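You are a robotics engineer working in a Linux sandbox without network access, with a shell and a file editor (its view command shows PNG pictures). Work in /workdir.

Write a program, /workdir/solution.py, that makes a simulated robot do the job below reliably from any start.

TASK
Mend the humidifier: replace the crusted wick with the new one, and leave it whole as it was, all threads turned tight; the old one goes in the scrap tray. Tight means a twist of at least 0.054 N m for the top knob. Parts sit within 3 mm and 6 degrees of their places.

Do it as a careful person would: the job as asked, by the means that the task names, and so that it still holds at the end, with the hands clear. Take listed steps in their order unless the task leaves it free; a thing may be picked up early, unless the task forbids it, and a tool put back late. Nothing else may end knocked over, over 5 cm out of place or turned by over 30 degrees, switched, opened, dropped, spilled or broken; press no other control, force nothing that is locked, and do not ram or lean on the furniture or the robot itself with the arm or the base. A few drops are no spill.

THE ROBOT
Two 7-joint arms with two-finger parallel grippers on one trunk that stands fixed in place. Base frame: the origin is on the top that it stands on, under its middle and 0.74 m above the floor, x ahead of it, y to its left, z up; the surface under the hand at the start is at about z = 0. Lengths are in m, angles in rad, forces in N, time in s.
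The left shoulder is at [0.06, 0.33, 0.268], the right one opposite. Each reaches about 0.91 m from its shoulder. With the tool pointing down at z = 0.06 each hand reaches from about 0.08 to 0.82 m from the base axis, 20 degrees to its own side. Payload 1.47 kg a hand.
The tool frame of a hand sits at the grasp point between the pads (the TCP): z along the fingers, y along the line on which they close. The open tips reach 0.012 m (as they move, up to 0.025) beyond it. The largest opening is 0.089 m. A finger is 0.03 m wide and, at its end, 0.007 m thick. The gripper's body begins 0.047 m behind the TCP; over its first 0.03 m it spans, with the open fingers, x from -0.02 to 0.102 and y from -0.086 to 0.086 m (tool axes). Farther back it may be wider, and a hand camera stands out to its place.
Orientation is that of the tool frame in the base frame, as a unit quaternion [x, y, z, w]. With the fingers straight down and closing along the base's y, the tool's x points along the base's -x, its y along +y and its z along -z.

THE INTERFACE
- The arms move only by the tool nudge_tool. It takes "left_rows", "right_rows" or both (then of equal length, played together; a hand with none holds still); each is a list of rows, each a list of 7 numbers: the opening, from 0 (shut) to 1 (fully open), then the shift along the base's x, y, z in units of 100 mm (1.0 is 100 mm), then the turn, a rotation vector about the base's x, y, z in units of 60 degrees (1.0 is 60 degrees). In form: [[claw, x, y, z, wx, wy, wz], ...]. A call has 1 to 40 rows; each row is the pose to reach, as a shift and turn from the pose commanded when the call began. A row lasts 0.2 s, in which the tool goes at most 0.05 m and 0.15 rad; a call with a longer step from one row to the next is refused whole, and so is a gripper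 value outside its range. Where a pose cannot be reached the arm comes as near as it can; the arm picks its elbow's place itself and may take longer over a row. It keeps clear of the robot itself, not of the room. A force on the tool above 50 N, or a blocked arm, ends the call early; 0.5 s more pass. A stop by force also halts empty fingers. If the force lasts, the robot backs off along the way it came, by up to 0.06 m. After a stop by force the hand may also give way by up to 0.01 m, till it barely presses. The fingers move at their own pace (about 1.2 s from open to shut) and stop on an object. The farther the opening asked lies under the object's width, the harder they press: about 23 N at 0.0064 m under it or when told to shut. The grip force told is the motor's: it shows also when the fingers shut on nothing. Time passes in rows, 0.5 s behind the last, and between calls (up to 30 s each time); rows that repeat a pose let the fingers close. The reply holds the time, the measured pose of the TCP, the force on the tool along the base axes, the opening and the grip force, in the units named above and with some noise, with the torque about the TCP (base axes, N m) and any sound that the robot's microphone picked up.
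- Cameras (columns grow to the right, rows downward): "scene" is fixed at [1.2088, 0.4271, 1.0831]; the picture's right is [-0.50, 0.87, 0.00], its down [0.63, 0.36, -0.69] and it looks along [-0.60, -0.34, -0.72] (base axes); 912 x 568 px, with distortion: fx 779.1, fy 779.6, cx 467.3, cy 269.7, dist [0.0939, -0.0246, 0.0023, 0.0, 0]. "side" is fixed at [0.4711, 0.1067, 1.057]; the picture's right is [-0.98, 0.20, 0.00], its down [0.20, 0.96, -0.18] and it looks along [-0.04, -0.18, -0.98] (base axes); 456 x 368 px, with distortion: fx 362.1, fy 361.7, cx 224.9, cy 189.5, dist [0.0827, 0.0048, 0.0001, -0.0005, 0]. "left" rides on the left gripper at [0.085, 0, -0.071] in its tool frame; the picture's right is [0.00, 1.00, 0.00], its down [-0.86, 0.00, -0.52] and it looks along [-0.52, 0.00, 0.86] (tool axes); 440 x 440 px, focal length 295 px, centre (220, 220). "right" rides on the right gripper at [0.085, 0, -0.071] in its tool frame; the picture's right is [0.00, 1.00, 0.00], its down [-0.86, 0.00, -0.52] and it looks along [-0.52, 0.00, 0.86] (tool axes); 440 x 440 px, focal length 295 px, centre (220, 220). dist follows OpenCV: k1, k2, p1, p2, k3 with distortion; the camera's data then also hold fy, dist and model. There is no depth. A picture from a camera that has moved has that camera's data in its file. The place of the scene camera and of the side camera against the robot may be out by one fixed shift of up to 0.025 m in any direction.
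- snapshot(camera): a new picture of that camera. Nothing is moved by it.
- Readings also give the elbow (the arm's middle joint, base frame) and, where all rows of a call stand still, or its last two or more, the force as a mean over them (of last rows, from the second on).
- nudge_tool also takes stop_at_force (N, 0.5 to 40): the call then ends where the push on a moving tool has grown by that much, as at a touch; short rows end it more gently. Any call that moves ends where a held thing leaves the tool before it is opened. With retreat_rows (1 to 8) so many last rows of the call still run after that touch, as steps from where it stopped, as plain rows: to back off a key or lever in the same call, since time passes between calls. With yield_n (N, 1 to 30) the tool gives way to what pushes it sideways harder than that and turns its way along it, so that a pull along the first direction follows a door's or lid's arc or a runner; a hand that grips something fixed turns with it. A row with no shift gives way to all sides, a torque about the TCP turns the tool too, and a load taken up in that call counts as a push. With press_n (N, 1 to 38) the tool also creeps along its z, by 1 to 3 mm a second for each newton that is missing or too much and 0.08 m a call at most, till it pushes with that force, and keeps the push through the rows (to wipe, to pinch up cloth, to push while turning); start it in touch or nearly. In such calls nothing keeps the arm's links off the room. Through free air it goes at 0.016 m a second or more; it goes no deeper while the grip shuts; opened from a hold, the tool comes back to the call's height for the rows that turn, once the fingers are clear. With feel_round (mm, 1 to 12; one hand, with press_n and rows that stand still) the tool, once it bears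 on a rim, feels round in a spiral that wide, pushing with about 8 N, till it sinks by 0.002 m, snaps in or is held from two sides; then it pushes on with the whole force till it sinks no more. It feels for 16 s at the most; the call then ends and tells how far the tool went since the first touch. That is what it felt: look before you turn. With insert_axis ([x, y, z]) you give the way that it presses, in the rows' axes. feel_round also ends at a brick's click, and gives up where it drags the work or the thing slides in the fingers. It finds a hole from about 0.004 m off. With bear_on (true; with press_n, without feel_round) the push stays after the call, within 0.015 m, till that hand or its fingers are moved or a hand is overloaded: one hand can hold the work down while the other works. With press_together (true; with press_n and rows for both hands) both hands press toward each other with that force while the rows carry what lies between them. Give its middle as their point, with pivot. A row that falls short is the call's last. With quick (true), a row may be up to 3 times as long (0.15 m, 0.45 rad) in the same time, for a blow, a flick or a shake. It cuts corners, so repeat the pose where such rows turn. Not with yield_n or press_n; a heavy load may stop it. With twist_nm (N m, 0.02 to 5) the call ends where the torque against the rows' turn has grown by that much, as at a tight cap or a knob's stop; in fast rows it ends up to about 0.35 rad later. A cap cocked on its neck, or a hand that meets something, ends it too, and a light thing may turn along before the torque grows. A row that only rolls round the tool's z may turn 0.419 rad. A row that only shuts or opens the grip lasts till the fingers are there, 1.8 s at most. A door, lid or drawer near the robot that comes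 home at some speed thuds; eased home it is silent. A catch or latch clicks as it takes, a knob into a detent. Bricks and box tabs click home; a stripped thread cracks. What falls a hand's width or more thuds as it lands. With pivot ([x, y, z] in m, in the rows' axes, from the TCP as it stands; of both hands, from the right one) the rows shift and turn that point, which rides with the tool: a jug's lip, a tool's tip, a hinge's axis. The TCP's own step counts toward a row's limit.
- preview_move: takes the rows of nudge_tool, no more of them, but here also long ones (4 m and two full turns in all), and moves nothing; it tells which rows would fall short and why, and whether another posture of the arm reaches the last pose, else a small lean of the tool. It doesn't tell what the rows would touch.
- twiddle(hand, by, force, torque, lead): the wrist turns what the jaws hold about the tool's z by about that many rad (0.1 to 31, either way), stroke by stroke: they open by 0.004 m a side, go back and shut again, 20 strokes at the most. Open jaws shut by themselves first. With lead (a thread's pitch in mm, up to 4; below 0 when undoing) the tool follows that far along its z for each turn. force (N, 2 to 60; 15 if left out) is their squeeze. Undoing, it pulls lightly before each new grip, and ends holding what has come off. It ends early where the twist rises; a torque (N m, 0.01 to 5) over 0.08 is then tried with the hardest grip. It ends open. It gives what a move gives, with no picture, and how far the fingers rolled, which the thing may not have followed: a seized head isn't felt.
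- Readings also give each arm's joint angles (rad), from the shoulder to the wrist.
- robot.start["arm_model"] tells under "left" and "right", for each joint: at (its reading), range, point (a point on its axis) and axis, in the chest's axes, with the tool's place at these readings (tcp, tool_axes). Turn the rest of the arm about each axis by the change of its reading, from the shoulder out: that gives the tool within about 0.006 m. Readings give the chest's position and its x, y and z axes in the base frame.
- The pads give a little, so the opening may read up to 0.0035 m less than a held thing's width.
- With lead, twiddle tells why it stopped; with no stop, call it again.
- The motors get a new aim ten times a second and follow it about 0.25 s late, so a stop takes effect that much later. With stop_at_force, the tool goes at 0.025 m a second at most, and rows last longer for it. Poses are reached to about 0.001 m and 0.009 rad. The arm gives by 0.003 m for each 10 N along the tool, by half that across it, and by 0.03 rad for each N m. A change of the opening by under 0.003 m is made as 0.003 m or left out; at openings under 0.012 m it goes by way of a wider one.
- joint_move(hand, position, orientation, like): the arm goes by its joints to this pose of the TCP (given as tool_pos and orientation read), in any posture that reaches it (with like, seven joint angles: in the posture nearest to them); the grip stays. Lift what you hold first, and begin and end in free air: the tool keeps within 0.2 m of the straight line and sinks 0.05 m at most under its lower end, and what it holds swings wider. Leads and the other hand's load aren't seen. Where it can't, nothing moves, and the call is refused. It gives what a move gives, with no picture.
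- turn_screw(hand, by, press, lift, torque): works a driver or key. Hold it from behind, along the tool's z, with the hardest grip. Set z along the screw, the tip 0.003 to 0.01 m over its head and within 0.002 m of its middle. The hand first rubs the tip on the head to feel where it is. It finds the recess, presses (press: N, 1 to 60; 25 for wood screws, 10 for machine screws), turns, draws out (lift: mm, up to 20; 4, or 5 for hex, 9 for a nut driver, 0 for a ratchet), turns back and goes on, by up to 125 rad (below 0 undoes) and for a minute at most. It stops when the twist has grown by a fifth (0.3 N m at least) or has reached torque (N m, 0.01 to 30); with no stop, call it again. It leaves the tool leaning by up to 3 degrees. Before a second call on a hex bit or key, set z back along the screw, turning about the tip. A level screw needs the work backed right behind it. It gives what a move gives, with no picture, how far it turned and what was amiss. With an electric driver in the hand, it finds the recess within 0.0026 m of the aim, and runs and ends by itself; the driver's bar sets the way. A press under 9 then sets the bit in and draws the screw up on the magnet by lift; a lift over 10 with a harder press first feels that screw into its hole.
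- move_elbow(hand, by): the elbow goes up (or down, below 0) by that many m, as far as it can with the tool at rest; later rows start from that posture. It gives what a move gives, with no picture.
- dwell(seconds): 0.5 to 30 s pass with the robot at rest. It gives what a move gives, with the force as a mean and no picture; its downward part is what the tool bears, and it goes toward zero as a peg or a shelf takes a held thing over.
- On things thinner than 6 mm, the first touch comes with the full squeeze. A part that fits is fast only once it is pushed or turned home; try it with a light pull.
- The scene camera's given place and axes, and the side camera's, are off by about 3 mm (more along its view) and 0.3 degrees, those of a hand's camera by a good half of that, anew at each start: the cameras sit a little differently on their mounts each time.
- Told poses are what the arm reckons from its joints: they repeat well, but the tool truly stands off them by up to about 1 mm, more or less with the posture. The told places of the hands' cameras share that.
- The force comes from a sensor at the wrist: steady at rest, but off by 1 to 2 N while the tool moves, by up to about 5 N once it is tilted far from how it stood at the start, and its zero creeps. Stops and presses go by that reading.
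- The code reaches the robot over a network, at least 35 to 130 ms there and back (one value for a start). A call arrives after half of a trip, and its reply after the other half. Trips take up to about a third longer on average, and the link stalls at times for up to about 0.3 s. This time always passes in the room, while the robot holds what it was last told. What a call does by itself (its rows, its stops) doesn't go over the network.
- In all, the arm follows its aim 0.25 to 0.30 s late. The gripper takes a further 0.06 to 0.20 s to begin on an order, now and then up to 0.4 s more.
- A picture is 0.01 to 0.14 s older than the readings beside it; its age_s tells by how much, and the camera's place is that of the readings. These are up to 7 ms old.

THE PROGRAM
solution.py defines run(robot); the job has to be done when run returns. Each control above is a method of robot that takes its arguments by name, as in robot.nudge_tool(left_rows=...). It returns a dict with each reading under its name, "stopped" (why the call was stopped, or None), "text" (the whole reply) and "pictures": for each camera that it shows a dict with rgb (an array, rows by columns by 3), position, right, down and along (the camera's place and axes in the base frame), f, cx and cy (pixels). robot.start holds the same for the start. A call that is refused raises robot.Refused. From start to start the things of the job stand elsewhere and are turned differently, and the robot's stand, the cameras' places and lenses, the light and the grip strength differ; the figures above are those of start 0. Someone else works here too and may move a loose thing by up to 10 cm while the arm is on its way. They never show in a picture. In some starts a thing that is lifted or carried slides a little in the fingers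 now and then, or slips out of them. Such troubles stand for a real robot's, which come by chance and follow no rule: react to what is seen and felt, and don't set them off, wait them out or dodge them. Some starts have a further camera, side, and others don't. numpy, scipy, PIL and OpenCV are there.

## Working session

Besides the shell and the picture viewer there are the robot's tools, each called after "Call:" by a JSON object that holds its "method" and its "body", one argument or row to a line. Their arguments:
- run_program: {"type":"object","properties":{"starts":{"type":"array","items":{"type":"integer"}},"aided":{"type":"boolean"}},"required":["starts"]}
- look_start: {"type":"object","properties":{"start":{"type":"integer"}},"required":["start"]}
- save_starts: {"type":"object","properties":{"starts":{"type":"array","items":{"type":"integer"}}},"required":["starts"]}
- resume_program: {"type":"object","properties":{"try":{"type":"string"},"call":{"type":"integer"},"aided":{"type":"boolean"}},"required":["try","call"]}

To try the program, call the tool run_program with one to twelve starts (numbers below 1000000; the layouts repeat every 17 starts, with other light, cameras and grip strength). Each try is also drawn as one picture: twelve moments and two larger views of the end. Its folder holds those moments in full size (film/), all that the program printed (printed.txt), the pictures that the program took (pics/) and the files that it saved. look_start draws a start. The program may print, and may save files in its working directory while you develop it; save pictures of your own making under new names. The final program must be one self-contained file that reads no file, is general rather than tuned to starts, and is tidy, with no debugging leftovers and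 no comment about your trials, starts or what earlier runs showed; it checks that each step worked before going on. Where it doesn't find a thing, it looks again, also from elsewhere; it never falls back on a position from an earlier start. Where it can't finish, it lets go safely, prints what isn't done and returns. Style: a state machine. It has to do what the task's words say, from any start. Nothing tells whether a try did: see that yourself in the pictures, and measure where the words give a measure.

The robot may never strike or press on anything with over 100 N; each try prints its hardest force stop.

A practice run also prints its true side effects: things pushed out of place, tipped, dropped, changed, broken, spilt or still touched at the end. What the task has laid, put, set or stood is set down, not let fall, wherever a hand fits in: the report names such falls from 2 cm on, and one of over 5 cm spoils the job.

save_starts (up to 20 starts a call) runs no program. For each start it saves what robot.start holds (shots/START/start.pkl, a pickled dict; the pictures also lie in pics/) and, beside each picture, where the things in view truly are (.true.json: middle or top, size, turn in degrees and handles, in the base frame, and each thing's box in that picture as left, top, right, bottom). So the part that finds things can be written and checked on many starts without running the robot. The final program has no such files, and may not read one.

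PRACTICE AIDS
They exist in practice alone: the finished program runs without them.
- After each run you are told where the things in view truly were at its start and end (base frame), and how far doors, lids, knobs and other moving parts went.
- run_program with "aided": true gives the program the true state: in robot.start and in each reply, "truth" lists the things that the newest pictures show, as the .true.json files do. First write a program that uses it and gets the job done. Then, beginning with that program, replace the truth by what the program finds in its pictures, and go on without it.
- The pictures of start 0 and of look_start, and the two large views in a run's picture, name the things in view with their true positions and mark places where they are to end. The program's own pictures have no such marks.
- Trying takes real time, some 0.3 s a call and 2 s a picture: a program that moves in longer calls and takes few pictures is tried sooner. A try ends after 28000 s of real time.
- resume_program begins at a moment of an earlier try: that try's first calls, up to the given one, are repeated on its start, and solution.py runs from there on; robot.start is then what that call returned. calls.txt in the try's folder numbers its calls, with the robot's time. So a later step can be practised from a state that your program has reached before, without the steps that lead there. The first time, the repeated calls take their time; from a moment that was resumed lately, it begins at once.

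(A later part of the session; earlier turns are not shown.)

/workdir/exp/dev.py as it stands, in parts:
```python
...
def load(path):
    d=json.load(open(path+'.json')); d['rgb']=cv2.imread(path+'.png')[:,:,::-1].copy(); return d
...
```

View /workdir/tmp/a.png

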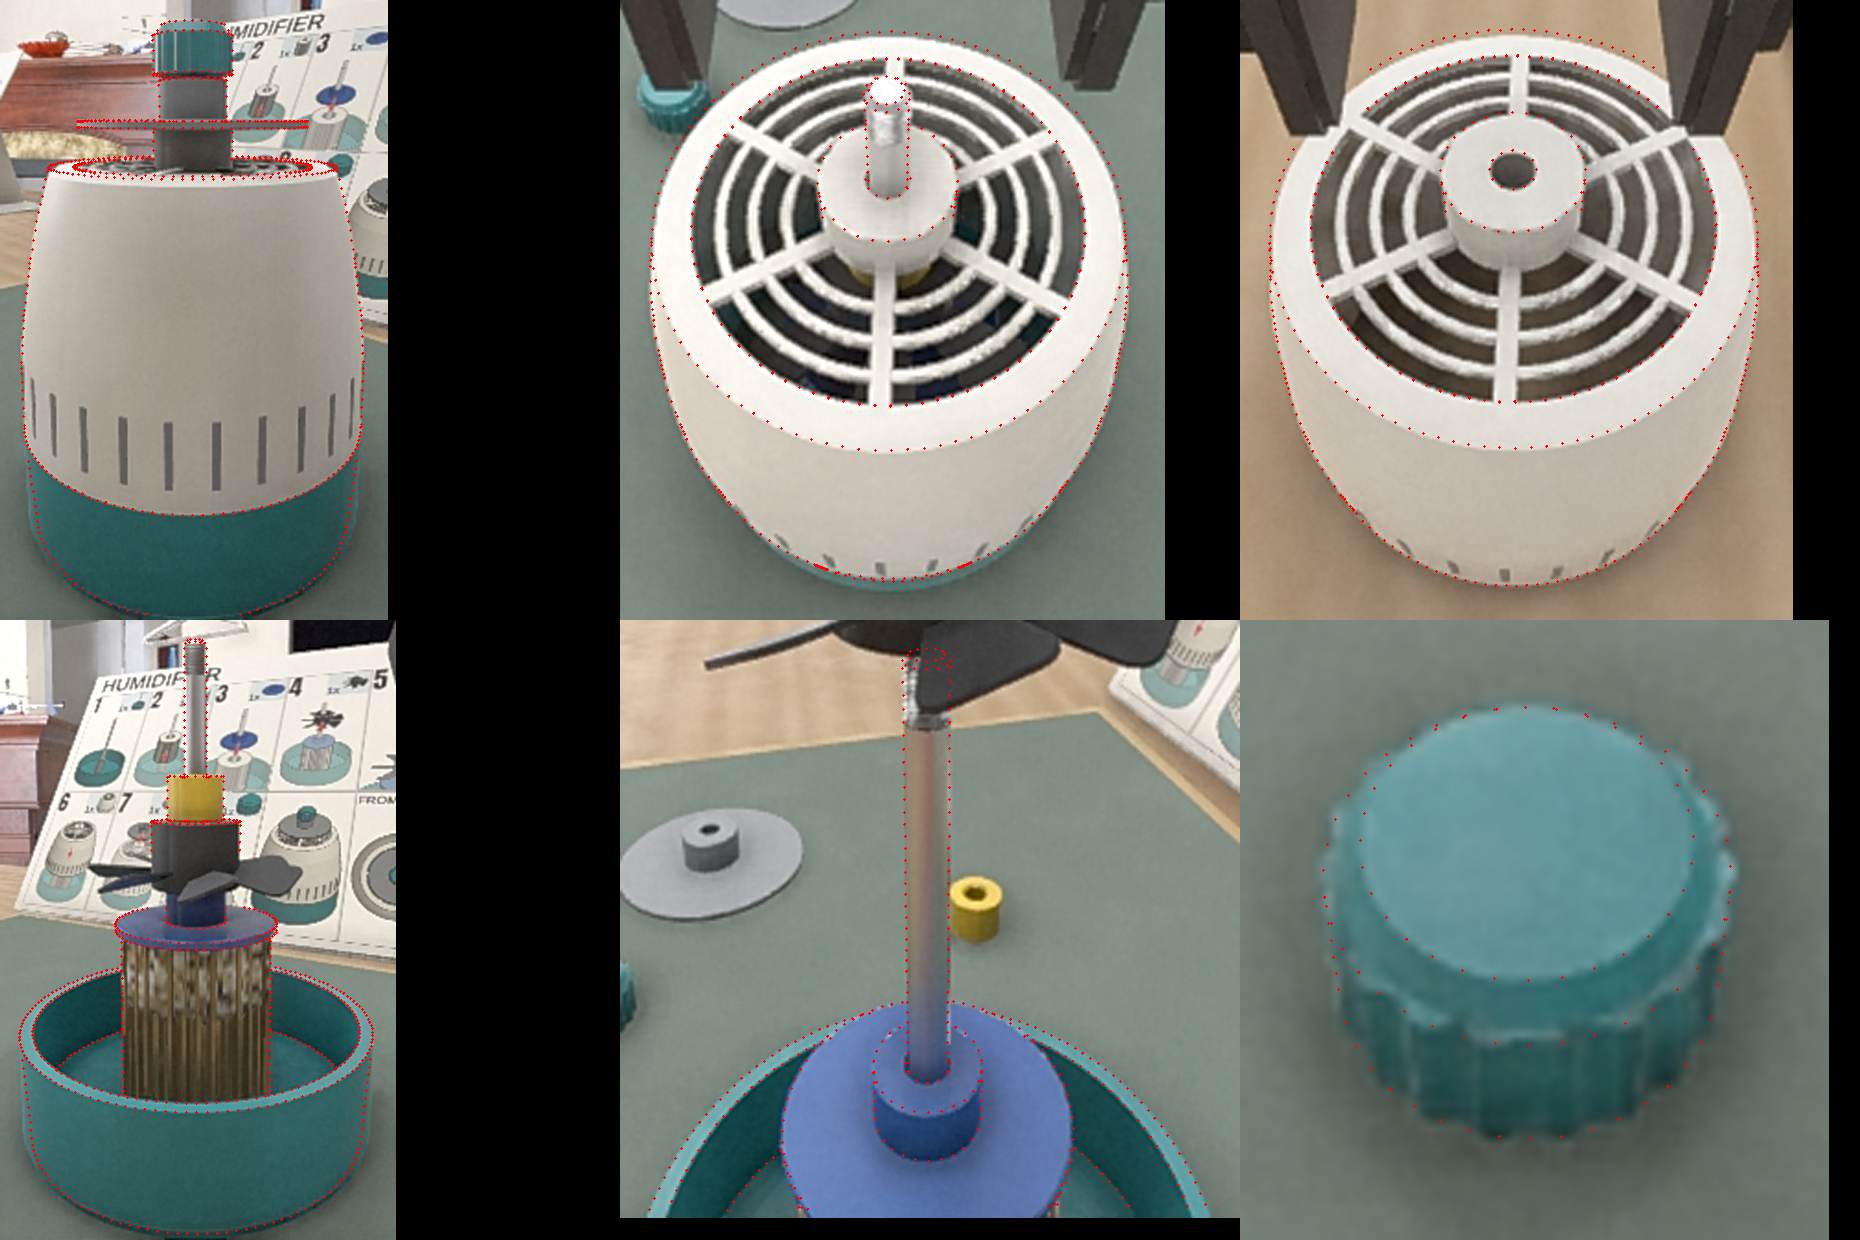

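```bash
cd /workdir && ls && cat src/vision.py
```

```text
exp
pics
runs
shots
solution.py
src
start0
tmp
import time

import cv2
import numpy as np
from scipy.spatial.transform import Rotation

UP = np.array([0.0, 0.0, 1.0])
EYE = np.eye(3)


def turn(rotvec):
    return Rotation.from_rotvec(rotvec).as_matrix()


def rotvec(matrix):
    return Rotation.from_matrix(matrix).as_rotvec()


def unit(v):
    return v / (np.linalg.norm(v, axis=-1, keepdims=True) + 1e-12)


def wrap(angle, period=2 * np.pi):
    return (angle + period / 2) % period - period / 2


def heading(angle):
    return np.array([np.cos(angle), np.sin(angle), 0.0])


class View:
    """A picture with its camera. `mount` corrects the told camera pose, in the camera's own axes."""

    def __init__(self, picture, mount=None, hidden=None):
        self.rgb = picture["rgb"]
        self.height, self.width = self.rgb.shape[:2]
        self.smooth = cv2.GaussianBlur(self.rgb.astype(np.float32), (0, 0), 0.7)
        axes = np.column_stack([picture["right"], picture["down"], picture["along"]])
        self.told = np.array(picture["position"], float), Rotation.from_matrix(axes).as_matrix()
        self.focal = np.array([picture["f"], picture.get("fy", picture["f"])], float)
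        self.centre = np.array([picture["cx"], picture["cy"]], float) - 0.5
        self.dist = np.array(picture.get("dist", np.zeros(5)), float)
        self.hidden = np.zeros((self.height, self.width), bool) if hidden is None else hidden
        self.set_mount(np.zeros(6) if mount is None else mount)

    def set_mount(self, mount):
        position, axes = self.told
        self.position, self.axes = position + axes @ mount[:3], axes @ turn(mount[3:])

    def project(self, points):
        local = (points - self.position) @ self.axes
        xy = local[..., :2] / np.maximum(local[..., 2:], 1e-3)
        if self.dist.any():
            k1, k2, p1, p2, k3 = self.dist
            x, y = xy[..., 0], xy[..., 1]
            r2 = np.minimum(x * x + y * y, 1.5)
            gain = 1 + r2 * (k1 + r2 * (k2 + r2 * k3))
            xy = np.stack([x * gain + 2 * p1 * x * y + p2 * (r2 + 2 * x * x),
                           y * gain + 2 * p2 * x * y + p1 * (r2 + 2 * y * y)], -1)
        return xy * self.focal + self.centre

    def shows(self, pixels, border=2):
        col, row = np.rint(pixels[..., 0]).astype(int), np.rint(pixels[..., 1]).astype(int)
        inside = (col >= border) & (col < self.width - border) & (row >= border) & (row < self.height - border)
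        return inside & ~self.hidden[np.clip(row, 0, self.height - 1), np.clip(col, 0, self.width - 1)]

    def sample(self, image, pixels):
        flat = pixels.reshape(-1, 2).astype(np.float32)
        count = len(flat)
        flat = np.pad(flat, ((0, 256 - count % 256), (0, 0))).reshape(-1, 256, 2)
        values = cv2.remap(image, flat, None, cv2.INTER_LINEAR, borderMode=cv2.BORDER_REPLICATE)
        return values.reshape((-1,) + image.shape[2:])[:count].reshape(pixels.shape[:-1] + image.shape[2:])

    def normals(self, points, tangents):
        pixels = self.project(points)
        along = unit(self.project(points + 1e-4 * tangents) - pixels)
        return pixels, np.column_stack([-along[:, 1], along[:, 0]])

    def edges_near(self, pixels, normals, reach):
        """The offset (px) along each normal to the likeliest colour edge, and that edge's strength."""
        steps = np.arange(-reach - 1.5, reach + 1.51, 0.5)
        across = np.column_stack([normals[:, 1], -normals[:, 0]])
        line = pixels[:, None] + steps[None, :, None] * normals[:, None]
        colour = sum(self.sample(self.smooth, line + k * across[:, None]) for k in (-1, 0, 1)) / 3
        level = np.sqrt(colour + 10)
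        slope = np.linalg.norm(level[:, 2:] - level[:, :-2], axis=2)
        plain = np.linalg.norm(colour[:, 2:] - colour[:, :-2], axis=2)
        peak = (plain[:, 1:-1] >= plain[:, :-2]) & (plain[:, 1:-1] > plain[:, 2:])
        where = steps[2:-2]
        merit = np.sqrt(slope[:, 1:-1]) * peak * np.exp(-0.5 * (where / (0.8 * reach)) ** 2)
        best, rows = merit.argmax(1), np.arange(len(pixels))
        before, at, after = plain[rows, best], plain[rows, best + 1], plain[rows, best + 2]
        fine = 0.25 * (before - after) / np.minimum(before - 2 * at + after, -1e-6)
        return where[best] + np.clip(fine, -0.25, 0.25), slope[rows, best + 1] * peak[rows, best]


class Shape:
    """A solid of revolution about z from closed (radius, height) profiles in mm, with optional extra edges."""

    CELL = 0.00025

    def __init__(self, profiles, blockers=(), wires=None):
        self.profiles = [np.array(p, float) / 1000 for p in profiles]
        self.blockers = [np.array(p, float) / 1000 for p in blockers]
        self.wires = wires
        corners = np.vstack(self.profiles + self.blockers)
        self.radius, self.height = corners.max(0)
        self.solid = self.raster(self.profiles)
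        self.cover = self.raster(self.profiles + self.blockers)

    def raster(self, profiles):
        grid = np.zeros((int(self.height / self.CELL) + 3, int(self.radius / self.CELL) + 3), np.uint8)
        for profile in profiles:
            cv2.fillPoly(grid, [np.rint(profile / self.CELL).astype(np.int32)], 1)
        return cv2.erode(grid, np.ones((3, 3), np.uint8)) > 0

    def in_sight(self, points, eye, grid):
        rays = unit(eye - points)
        far = np.hypot(2 * self.radius, self.height)
        steps = np.concatenate([np.arange(0.0003, 0.012, 0.0006), np.arange(0.012, far, 0.0015)])
        march = points[:, None] + steps[None, :, None] * rays[:, None]
        col = np.rint(np.hypot(march[..., 0], march[..., 1]) / self.CELL).astype(int)
        row = np.rint(march[..., 2] / self.CELL).astype(int)
        inside = (row >= 0) & (row < grid.shape[0]) & (col < grid.shape[1])
        return ~(inside & grid[np.clip(row, 0, grid.shape[0] - 1), np.minimum(col, grid.shape[1] - 1)]).any(1)

    def outline(self, eye, spacing):
        """Points and tangents of the rims and silhouettes that show from `eye` (the shape's own frame)."""
        off_axis, bearing = np.hypot(eye[0], eye[1]) + 1e-9, np.arctan2(eye[1], eye[0])
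        points, tangents = [], []
        for profile in self.profiles:
            sides = np.roll(profile, -1, 0) - profile
            outward = unit(np.column_stack([sides[:, 1], -sides[:, 0]]))
            for i, (r, z) in enumerate(profile):
                if r > 0:
                    phi = np.linspace(0, 2 * np.pi, max(12, int(2 * np.pi * r / spacing)), endpoint=False)
                    lit = [n[0] * (off_axis * np.cos(phi) - r) + n[1] * (eye[2] - z) > 0
                           for n in (outward[i - 1], outward[i])]
                    sharp = outward[i - 1] @ outward[i] < 0.8
                    phi = phi[(lit[0] != lit[1]) | (lit[0] & sharp)] + bearing
                    points.append(np.column_stack([r * np.cos(phi), r * np.sin(phi), np.full_like(phi, z)]))
                    tangents.append(np.column_stack([-np.sin(phi), np.cos(phi), np.zeros_like(phi)]))
                n = outward[i]
                cosine = (r * n[0] - n[1] * (eye[2] - z)) / (n[0] * off_axis) if n[0] > 0.05 else 2
                if abs(cosine) < 1:
                    count = int(np.linalg.norm(sides[i]) / spacing)
                    rz = profile[i] + np.outer((np.arange(count) + 0.5) / max(count, 1), sides[i])
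                    for phi in bearing + np.arccos(cosine) * np.array([-1, 1]):
                        points.append(np.outer(rz[:, 0], heading(phi)) + np.outer(rz[:, 1], UP))
                        tangents.append(np.tile(unit(sides[i, 0] * heading(phi) + sides[i, 1] * UP), (count, 1)))
        points, tangents = np.vstack(points), np.vstack(tangents)
        seen = self.in_sight(points, eye, self.cover)
        points, tangents = points[seen], tangents[seen]
        if self.wires is not None:
            every = max(1, int(spacing / 0.001))
            wire, along = self.wires[0][::every], self.wires[1][::every]
            seen = self.in_sight(wire, eye, self.solid)
            points, tangents = np.vstack([points, wire[seen]]), np.vstack([tangents, along[seen]])
        return points, tangents


class Pose:
    """Where a shape stands: the middle of its foot, and its axes."""

    def __init__(self, position, axes=EYE):
        self.position, self.axes = np.array(position, float), axes

    def to_world(self, points):
        return points @ self.axes.T + self.position

    def to_local(self, points):
        return (points - self.position) @ self.axes

    def moved(self, step):
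        return Pose(self.position + step[:3], turn(step[3:6]) @ self.axes)

    def then(self, other):
        return Pose(self.to_world(other.position), self.axes @ other.axes)

    def inverse(self):
        return Pose(-self.position @ self.axes, self.axes.T)

    @property
    def lean(self):
        return np.arccos(np.clip(self.axes[2, 2], -1, 1))


def visible_outline(shape, pose, view, gap=4.0):
    """The shape's edges that the view shows, about `gap` pixels apart (the shape's own frame)."""
    eye = pose.to_local(view.position)
    spacing = gap * np.linalg.norm(eye - UP * shape.height / 2) / view.focal[0]
    points, tangents = shape.outline(eye, spacing)
    seen = view.shows(view.project(pose.to_world(points)))
    return points[seen], tangents[seen]


CAMERA_AT = np.array([0.085, 0.0, -0.071])
CAMERA_AXES = np.array([[0.0, -0.857, -0.516], [1.0, 0.0, 0.0], [0.0, -0.516, 0.857]])
FULL_OPENING = 0.089


def tip_reach(opening):
    """How far the finger tips reach beyond the TCP: the links swing forward as they shut."""
    return np.sqrt(0.055 ** 2 - (0.0355 - (FULL_OPENING - opening) / 2) ** 2) - 0.030


def finger_mask(picture, opening):
    """The pixels of a hand camera's picture that the hand itself may cover."""
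    mask = np.zeros(picture["rgb"].shape[:2], np.uint8)
    pad, tip = opening / 2, tip_reach(opening)
    links = [[(0.016, pad, tip - 0.003), (0.016, pad + 0.007, tip - 0.003), (0.012, pad + 0.007, tip),
              (0.012, pad, tip), (0.016, pad, tip - 0.045), (0.016, pad + 0.010, tip - 0.045)],
             [(0.016, pad + 0.008, tip - 0.038), (0.016, pad + 0.020, tip - 0.038), (0.010, pad + 0.012, tip - 0.02),
              (0.016, pad + 0.003, tip - 0.05), (0.016, 0.012, -0.06), (0.016, 0.028, -0.06)],
             [(0.008, pad + 0.010, tip - 0.04), (0.008, pad + 0.040, tip - 0.055), (0.008, 0.065, -0.07),
              (0.008, 0.03, -0.07)]]
    for link in links:
        for side in (-1, 1):
            corners = np.array([(sign * x, side * y, z) for x, y, z in link for sign in (-1, 1)])
            local = (corners - CAMERA_AT) @ CAMERA_AXES
            pixels = picture["f"] * local[:, :2] / local[:, 2:] + [picture["cx"], picture["cy"]]
            cv2.fillConvexPoly(mask, cv2.convexHull(np.rint(pixels).astype(np.int32)), 1)
    mask[-18:] = 1
    return cv2.dilate(mask, cv2.getStructuringElement(cv2.MORPH_ELLIPSE, (13, 13))) > 0
```

```bash
cd /workdir && cat exp/lib.py && cat exp/dev.py && cat exp/m3.py && ls exp runs shots/0 shots/0/pics
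```

```text
import numpy as np, cv2, json, pickle
from scipy.spatial.transform import Rotation as Rot
np.set_printoptions(precision=4, suppress=True, linewidth=160)
D = np.radians
def tool_rot(az, tilt=0.0):
    z = np.array([np.sin(tilt)*np.cos(az), np.sin(tilt)*np.sin(az), -np.cos(tilt)])
    y = np.array([-np.sin(az), np.cos(az), 0.0])
    return np.column_stack([np.cross(y, z), y, z])
class Arm:
    def __init__(s, robot, side):
        s.r, s.side = robot, side
        s.take(robot.start); s.sync()
        s.claw = 1.0 if s.last[side+'_grip_force'] < 3 else 0.0
        if s.claw: s.claw = min(1.0, s.opening/0.0888)
    def take(s, rep):
        s.last = rep
        s.p = np.array(rep[s.side+'_tool_pos']); s.R = Rot.from_quat(rep[s.side+'_orientation']).as_matrix()
        s.opening = rep[s.side+'_opening']
        return rep
    def sync(s):
        s.cp, s.cR = s.p.copy(), s.R.copy()
    def rows(s, p, R, step, astep=0.14):
        d = np.array(p)-s.cp; w = Rot.from_matrix(R@s.cR.T).as_rotvec()
        n = int(max(1, np.ceil(np.linalg.norm(d)/step), np.ceil(np.linalg.norm(w)/astep)))
        return n, d, w
    def move(s, p=None, R=None, op=None, step=0.04, hold=0, **kw):
        p = s.cp if p is None else np.array(p, float); R = s.cR if R is None else R
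        if op is not None: s.claw = float(np.clip(op/0.089, 0, 1))
        n, d, w = s.rows(p, R, step)
        if n+hold > 40:
            s.move(s.cp+d/2, Rot.from_rotvec(w/2).as_matrix()@s.cR, step=step, **kw)
            if s.last['stopped']: return s.last
            return s.move(p, R, step=step, hold=hold, **kw)
        rows = [[s.claw, *(d*10*k/n).tolist(), *(w/(np.pi/3)*k/n).tolist()] for k in range(1, n+1)]
        rows += [rows[-1]]*hold
        rep = s.take(s.r.nudge_tool(**{s.side+'_rows': rows}, **kw))
        if rep['stopped'] or any(k in kw for k in ('press_n','yield_n')):
            s.sync()
        else: s.cp, s.cR = p.copy(), R.copy()
        if rep['stopped']: print('STOPPED', rep['stopped'][:60])
        return rep
    def grip(s, op):
        return s.move(op=op)
    def show(s, tag=''):
        l = s.last; k = s.side
        print(tag, 't', l['time_s'], 'p', s.p, 'err', (s.p-s.cp)*1000, 'F', l[k+'_wrist_force'], 'T', l[k+'_wrist_torque'], 'op', s.opening, l[k+'_grip_force'], 'q', l[k+'_joint angles'])
def truth(rep, names=None):
    T = {t['name']: t for t in rep.get('truth', [])}
    for n, t in T.items():
        if names and any(x in n for x in names): print('   ', n, t.get('centre'), t['size'], t['yaw'], t.get('tilt'), t.get('foot_top_z'))
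    return T
CAM_P = np.array([0.085,0,-0.071]); CAM_A = np.array([-0.5145,0,0.8575])
def look(arm, target, az, elev, dist):
    """hand camera looks at target, heading az, elev below the horizon"""
    R = tool_rot(az, np.pi/2-elev-np.arctan2(0.5145,0.8575))
    return np.array(target)-R@CAM_A*dist-R@CAM_P, R
def park(L, xy, z, R=None, op=0.05):
    L.move([xy[0],xy[1],L.cp[2]], R, step=0.04)
    L.move([xy[0],xy[1],z+0.006], step=0.04)
    L.move([xy[0],xy[1],z-0.006], step=0.002, stop_at_force=2.5); L.show('down')
    L.move(op=op)
def tipz(w): return 0.012+np.sqrt(0.055**2-(0.0355-(0.0889-w)/2)**2)-0.042
def grasp(xy, zlow, w, az, tilt, fwd=0.003):
    R = tool_rot(az, tilt)
    K = np.array([xy[0]-fwd*np.cos(az), xy[1]-fwd*np.sin(az), zlow])
    return K-R@np.array([0.015,0,tipz(w)]), R
def preview(A, poses):
    rows=[[A.claw,*((np.array(p)-A.cp)*10).tolist(),*(Rot.from_matrix(R@A.cR.T).as_rotvec()/(np.pi/3)).tolist()] for p,R in poses]
    rep=A.r.preview_move(**{A.side+'_rows':rows}); return rep
def snap(robot, cam='left', names=None):
    rep=robot.snapshot(camera=cam); truth(rep,names); return rep
def roll(L, ang, dz=0.0, per=0.41, **kw):
    n=int(np.ceil(abs(ang)/per))
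    rows=[[L.claw,0,0,dz*10*k/n,0,0,ang/(np.pi/3)*k/n] for k in range(1,n+1)]
    rep=L.take(L.r.nudge_tool(**{L.side+'_rows':rows},**kw))
    if rep['stopped']: print('STOP',rep['stopped'][:70])
    L.sync(); return rep
def brief(L,tag):
    l=L.last;k=L.side
    print(tag,l['time_s'],np.round(L.p*1000,1),l[k+'_wrist_force'],l[k+'_wrist_torque'],L.opening,'q1',l[k+'_joint angles'][0],'q7',l[k+'_joint angles'][6])
def kb(robot):
    T=truth(robot.snapshot(camera='left')); b=T['humidifier water bowl']; k=T['top knob']
    print('   bowl',b['centre'][:2],b['yaw'],'knob',k['foot_top_z'],k['yaw'],'rel',(k['yaw']-b['yaw'])%360); return b,k
def jroll(L,ang,dz=0):
    q=list(L.last[L.side+'_joint angles']); q[6]+=ang
    Rn=Rot.from_rotvec([0,0,ang]).as_matrix()@L.R
    rep=L.take(L.r.joint_move(hand=L.side,position=(L.p+[0,0,dz]).tolist(),orientation=Rot.from_matrix(Rn).as_quat().tolist(),like=q)); L.sync()
    if rep['stopped']: print('STOP',rep['stopped'][:70])
import sys, json, glob, pickle
sys.path.insert(0,'/workdir/src')
import cv2, numpy as np
np.set_printoptions(precision=3,suppress=True,linewidth=170)
def load(path):
    d=json.load(open(path+'.json')); d['rgb']=cv2.imread(path+'.png')[:,:,::-1].copy(); return d
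def overlay(view,items,box=None,sc=3,flip=False):
    from vision import visible_outline
    allp=[]
    for shape,pose in items:
        p,t=visible_outline(shape,pose,view,gap=4); allp.append(view.project(pose.to_world(p)))
    allp=np.vstack(allp)
    if box is None:
        lo=np.maximum(allp.min(0)-12,0).astype(int); hi=(allp.max(0)+12).astype(int); box=(lo[0],lo[1],hi[0],hi[1])
    im=view.rgb[box[1]:box[3],box[0]:box[2],::-1]
    if sc>20: sc=sc/max(im.shape[:2])
    im=cv2.resize((255*(im/255.)**0.75).astype(np.uint8),None,fx=sc,fy=sc,interpolation=cv2.INTER_CUBIC)
    for q in allp:
        x,y=(q-box[:2]+0.5)*sc-0.5
        cv2.circle(im,(int(round(x*4)),int(round(y*4))),4,(0,0,255),-1,shift=2)
    return im[::-1,::-1].copy() if flip else im
def grid(ims,cols,out):
    H=max(i.shape[0] for i in ims); W=max(i.shape[1] for i in ims)
    ims=[cv2.copyMakeBorder(i,0,H-i.shape[0],0,W-i.shape[1],0) for i in ims]
    while len(ims)%cols: ims.append(np.zeros_like(ims[0]))
    cv2.imwrite(out,np.vstack([np.hstack(ims[i:i+cols]) for i in range(0,len(ims),cols)]))
from dev import *
from vision import *
from scipy.optimize import least_squares
P0=dict(b_r0=59,b_r1=61.5,b_ri=57.5,b_h=36,b_rf=56,b_zf=10,
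 h_z0=6,h_r0=61.5,h_r1=61.5,h_r2=60,h_r3=57,h_r4=53.5,h_rt=49.5,h_zt=94,h_ri=42,hub_r=14,hub_z=110,hub_hole=4.5,
 d_R=40,d_t=2.5,d_r=12,d_h=17,d_hole=4.5,k_r=13.6,k_z=15.5,k_rt=11.5,k_h=17.5,k_0=158,
 w_r=26.5,w_h=60,w_hole=10,r_R=29,r_t=3,r_r=10.6,r_h=15,r_hole=4.5,f_r=15.6,f_h=24,f_hole=4.5,s_r=10,s_h=16,s_hole=4.5,rod_r=4,rod_rt=3,rod_z=169)
def up(p,z): return [(r,h+z) for r,h in p]
def prof(name,p):
    g=type('o',(),p)
    if name=='bowl': return [[(0,0),(g.b_r0,0),(g.b_r1,g.b_h),(g.b_ri,g.b_h),(g.b_rf,g.b_zf),(0,g.b_zf)]]
    if name=='rod': return [[(0,40),(g.rod_r,40),(g.rod_r,g.rod_z-1),(g.rod_rt,g.rod_z),(0,g.rod_z)]]
    if name=='housing': return [[(0,g.h_z0),(g.h_r0,g.h_z0),(g.h_r1,28),(g.h_r2,46),(g.h_r3,64),(g.h_r4,80),(g.h_rt,g.h_zt),(g.h_ri,g.h_zt),(g.h_ri,g.h_zt-0.3),(0,g.h_zt-0.3)],[(g.hub_hole,g.h_zt-3),(g.hub_r,g.h_zt-3),(g.hub_r,g.hub_z),(g.hub_hole,g.hub_z)]]
    if name=='deflector': return [[(g.d_hole,0),(g.d_R,0),(g.d_R,g.d_t),(g.d_r,g.d_t),(g.d_r,g.d_h),(g.d_hole,g.d_h)]]
    if name=='retainer': return [[(g.r_hole,0),(g.r_R,0),(g.r_R,g.r_t),(g.r_r,g.r_t),(g.r_r,g.r_h),(g.r_hole,g.r_h)]]
    if name=='knob': return [[(0,0),(g.k_r,0),(g.k_r,g.k_z),(g.k_rt,g.k_h),(0,g.k_h)]]
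    if name=='wick': return [[(g.w_hole,0),(g.w_r,0),(g.w_r,g.w_h),(g.w_hole,g.w_h)]]
    if name=='fan': return [[(g.f_hole,0),(g.f_r,0),(g.f_r,g.f_h),(g.f_hole,g.f_h)]]
    if name=='spacer': return [[(g.s_hole,0),(g.s_r,0),(g.s_r,g.s_h),(g.s_hole,g.s_h)]]
SEAT=dict(bowl=0,rod=0,wick=8,retainer=68,fan=83,spacer=107,housing=30,deflector=140,knob=158)
def build(names,p):
    out=[]
    for n in names:
        for q in prof(n,p): out.append(up(q,SEAT[n]) if len(names)>1 else q)
    return out
def blk(names):
    return [up([(15,0),(39,0),(39,11),(15,11)],83 if len(names)>1 else 0)] if 'fan' in names else []
W=['bowl','housing','deflector','knob']; B=['bowl','rod','wick','retainer','fan','spacer']
H=(0.4795,0.002,0.009)
kn=(['knob'],'kn',(0.6,0.09,0.009)); de=(['deflector'],'de',(0.68,0.051,0.009)); sp=(['spacer'],'sp',(0.61,-0.05,0.009)); ho=(['housing'],'ho',(0.62,0.25,0))
obs=[('002_start0/pics/003',.0888,[(W,'A',H)]),('002_start0/pics/006',.0888,[(W,'A',H)]),('002_start0/pics/008',.0888,[(W,'A',H)]),('002_start0/pics/012',.045,[(W,'A',H)]),('002_start0/pics/000',.0888,[(W,'A',H)]),
('002_start0/pics/024',.028,[(W[:3],'A2',H)]),
('005_start0/pics/051',.028,[(W[:3]+['rod'],'B',H)]),('005_start0/pics/059',.05,[kn]),('005_start0/pics/063',.05,[(W[:3]+['rod'],'B',H)]),('005_start0/pics/075',.05,[de,kn]),
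('005_start0/pics/078',.05,[(W[:2]+['rod'],'B',H)]),('005_start0/pics/081',.028,[(W[:2]+['rod'],'B',H)]),('005_start0/pics/092',.05,[ho]),
('005_start0/pics/095',.0888,[(B,'B',H),kn,de]),('005_start0/pics/097',.0888,[(B,'B',H),kn,de]),('005_start0/pics/099',.0888,[(B,'B',H)]),
('006_start0/pics/121',.04,[(B,'B',H),kn]),('006_start0/pics/133',.04,[sp]),('006_start0/pics/137',.046,[(B[:5],'B',H)]),('006_start0/pics/139',.046,[(B[:5],'B',H)]),
('006_start0/pics/143',.031,[(B[:4],'B',H),de,sp,kn]),('006_start0/pics/150',.046,[(['fan'],'fa',(0.499,0.2,0))]),('006_start0/pics/154',.036,[(B[:4],'B',H)]),('006_start0/pics/156',.036,[(B[:4],'B',H)]),
('006_start0/pics/161',.021,[(B[:3],'B',H),de,sp,kn]),('006_start0/pics/167',.036,[(['retainer'],'re',(0.501,0.32,0))]),('006_start0/pics/172',.07,[(B[:3],'B',H)]),('006_start0/pics/174',.07,[(B[:3],'B',H)])]
views=[]
for f,w,_ in obs:
    p=load(f'runs/{f}_left'); views.append(View(p,hidden=finger_mask(p,w)))
inst={}
for _,_,it in obs:
    for n,k,pos in it: inst.setdefault(k,np.array(pos,float))
keys=list(P0); ik=list(inst)
nP=len(keys); x=np.zeros(nP+6+2*len(ik)+3*len(obs))
def unpack(x):
    p={k:P0[k]+v for k,v in zip(keys,x[:nP])}; m=x[nP:nP+6]*[1e-3,1e-3,1e-3,1e-2,1e-2,1e-2]
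    o={k:inst[k]+[*(x[nP+6+2*i:nP+8+2*i]*1e-3),0] for i,k in enumerate(ik)}
    return p,m,o,x[nP+6+2*len(ik):].reshape(-1,3)*1e-3
for reach in (5,3,2,2):
    p,m,o,e=unpack(x); data=[]
    for vi,(v,(_,_,it)) in enumerate(zip(views,obs)):
        v.set_mount(m)
        for names,k,_ in it:
            pr=build(names,p); sh=Shape(pr,blk(names)); pose=Pose(o[k]+e[vi])
            pts,tan=visible_outline(sh,pose,v,gap=3)
            px,nr=v.normals(pose.to_world(pts),tan); off,st=v.edges_near(px,nr,reach); ok=st>0.25
            V=np.vstack(pr)/1000; nxt=np.concatenate([np.roll(np.arange(len(q)),-1)+s for q,s in zip(pr,np.cumsum([0]+[len(q) for q in pr]))])
            rz=np.column_stack([np.hypot(pts[:,0],pts[:,1]),pts[:,2]]); S=V[nxt]-V
            t=np.clip(((rz[:,None]-V)*S).sum(2)/((S*S).sum(1)+1e-12),0,1); dd=np.linalg.norm(rz[:,None]-V-t[...,None]*S,axis=2); j=dd.argmin(1)
            data.append((vi,names,k,j[ok],nxt[j][ok],t[np.arange(len(j)),j][ok],np.arctan2(pts[:,1],pts[:,0])[ok],(px+nr*off[:,None])[ok],nr[ok],np.minimum(st[ok],1)))
    def res(x,split=False):
        p,m,o,e=unpack(x); out=[]
        for v in views: v.set_mount(m)
        for vi,names,k,j,j2,t,phi,tg,nr,w in data:
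            V=np.vstack(build(names,p))/1000; rz=V[j]*(1-t[:,None])+V[j2]*t[:,None]
            pts=np.column_stack([rz[:,0]*np.cos(phi),rz[:,0]*np.sin(phi),rz[:,1]])+o[k]+e[vi]
            r=((views[vi].project(pts)-tg)*nr).sum(1)
            out.append(r if split else np.sign(r)*np.sqrt(np.log1p((r/0.4)**2))*w*0.5)
        if split: return out
        return np.concatenate(out+[x[:nP]/1.5,x[nP:nP+3]/1.5,x[nP+3:nP+6]/0.3,x[nP+6:nP+6+2*len(ik)]/0.7,x[nP+6+2*len(ik):]/0.15])
    x=least_squares(res,x,max_nfev=8).x
    print(reach,[round(float(np.median(np.abs(r))),2) for r in res(x,True)])
p,m,o,e=unpack(x)
print({k:round(float(v),1) for k,v in p.items()}); print('mount',m*1000); print({k:v*1000 for k,v in o.items()}); print((e*1000).round(1).tolist())
pickle.dump((p,m,o,e),open('tmp/fit.pkl','wb'))
ims=[]
for vi in (2,10,12,15,20,7):
    ims.append(overlay(views[vi],[(Shape(build(n,p),blk(n)),Pose(o[k]+e[vi])) for n,k,_ in obs[vi][2][:1]],sc=620,flip=True))
grid(ims,3,'tmp/a.png')
exp:
dev.py
e1.py
e2.py
e3.py
e4.py
e5.py
e6.py
e7.py
e8.py
lib.py
m1.py
m2.py
m3.py
mont.py

runs:
002_start0
003_start0
004_start0
005_start0
006_start0
007_start0
008_start0
009_start0
010_start0

shots/0:
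pics
start.pkl

shots/0/pics:
000_left.json
000_left.png
000_left.true.json
000_right.json
000_right.png
000_right.true.json
000_scene.json
000_scene.png
000_scene.true.json
000_side.json
000_side.png
000_side.true.json
```

```bash
cd /workdir && cat exp/mont.py && cat shots/0/pics/000_scene.true.json | python3 -c "import json,sys; d=json.load(sys.stdin); [print(t) for t in (d if isinstance(d,list) else d['things'])]" ; python3 exp/mont.py tmp/a.png 3 0.6 shots/{0,2,4,5,6,9,10,11,15}/pics/000_scene.png
```

```text
import sys,cv2,numpy as np
# usage: mont.py out cols scale files...
out,cols,sc=sys.argv[1],int(sys.argv[2]),float(sys.argv[3]); fs=sys.argv[4:]
ims=[]
for f in fs:
    im=cv2.imread(f); im=cv2.resize(im,None,fx=sc*440/im.shape[0],fy=sc*440/im.shape[0],interpolation=cv2.INTER_CUBIC if sc>=1 else cv2.INTER_AREA)
    cv2.putText(im,f.split('/')[-1][:-4],(3,14),0,0.5,(0,255,255),1); ims.append(im)
H=max(i.shape[0] for i in ims); W=max(i.shape[1] for i in ims)
ims=[cv2.copyMakeBorder(i,0,H-i.shape[0],0,W-i.shape[1],0) for i in ims]
while len(ims)%cols: ims.append(np.zeros_like(ims[0]))
cv2.imwrite(out,np.vstack([np.hstack(ims[i:i+cols]) for i in range(0,len(ims),cols)]))
{'name': 'humidifier water bowl', 'centre': [0.479, 0.002, 0.094], 'size': [0.124, 0.124, 0.169], 'yaw': 177.0, 'tilt': 0, 'foot_top_z': [0.009, 0.178], 'box': [421, 326, 493, 361]}
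{'name': 'new wick', 'centre': [0.264, -0.163, 0.039], 'size': [0.054, 0.054, 0.06], 'yaw': 168.0, 'tilt': 0, 'foot_top_z': [0.009, 0.069], 'box': [425, 195, 453, 237]}
{'name': 'wick retainer', 'centre': [0.479, 0.002, 0.085], 'size': [0.058, 0.058, 0.015], 'yaw': 177.0, 'tilt': 0, 'foot_top_z': [0.077, 0.092]}
{'name': 'fan cartridge', 'centre': [0.479, 0.002, 0.104], 'size': [0.076, 0.078, 0.024], 'yaw': 177.0, 'tilt': 0, 'foot_top_z': [0.092, 0.116], 'box': [435, 292, 479, 304]}
{'name': 'humidifier housing', 'centre': [0.479, 0.002, 0.094], 'size': [0.124, 0.124, 0.11], 'yaw': 177.0, 'tilt': 0, 'foot_top_z': [0.039, 0.149], 'box': [420, 271, 494, 349]}
{'name': 'air deflector', 'centre': [0.479, 0.002, 0.157], 'size': [0.08, 0.08, 0.017], 'yaw': 177.0, 'tilt': 0, 'foot_top_z': [0.149, 0.166], 'box': [432, 261, 481, 297]}
{'name': 'top knob', 'centre': [0.479, 0.002, 0.176], 'size': [0.028, 0.028, 0.018], 'yaw': 177.0, 'tilt': 0, 'foot_top_z': [0.167, 0.185], 'box': [447, 259, 465, 277]}
{'name': 'scrap', 'top': [0.283, 0.055, 0.013], 'size': [0.124, 0.104], 'yaw': -180.0}
{'name': 'scrap tray', 'centre': [0.283, 0.055, 0.02], 'size': [0.13, 0.11, 0.022], 'yaw': -180.0, 'tilt': 0, 'foot_top_z': [0.009, 0.031], 'box': [495, 235, 574, 303]}
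{'name': 'humidifier project board', 'centre': [0.488, -0.029, 0.005], 'size': [0.6, 0.33, 0.009], 'yaw': -180.0, 'tilt': 0, 'foot_top_z': [0.0, 0.009], 'box': [250, 203, 595, 521]}
{'name': 'humidifier leaflet', 'centre': [0.617, -0.32, 0.133], 'size': [0.42, 0.193, 0.265], 'yaw': -177.0, 'tilt': 0, 'foot_top_z': [0.0, 0.265], 'box': [94, 123, 369, 435]}
```

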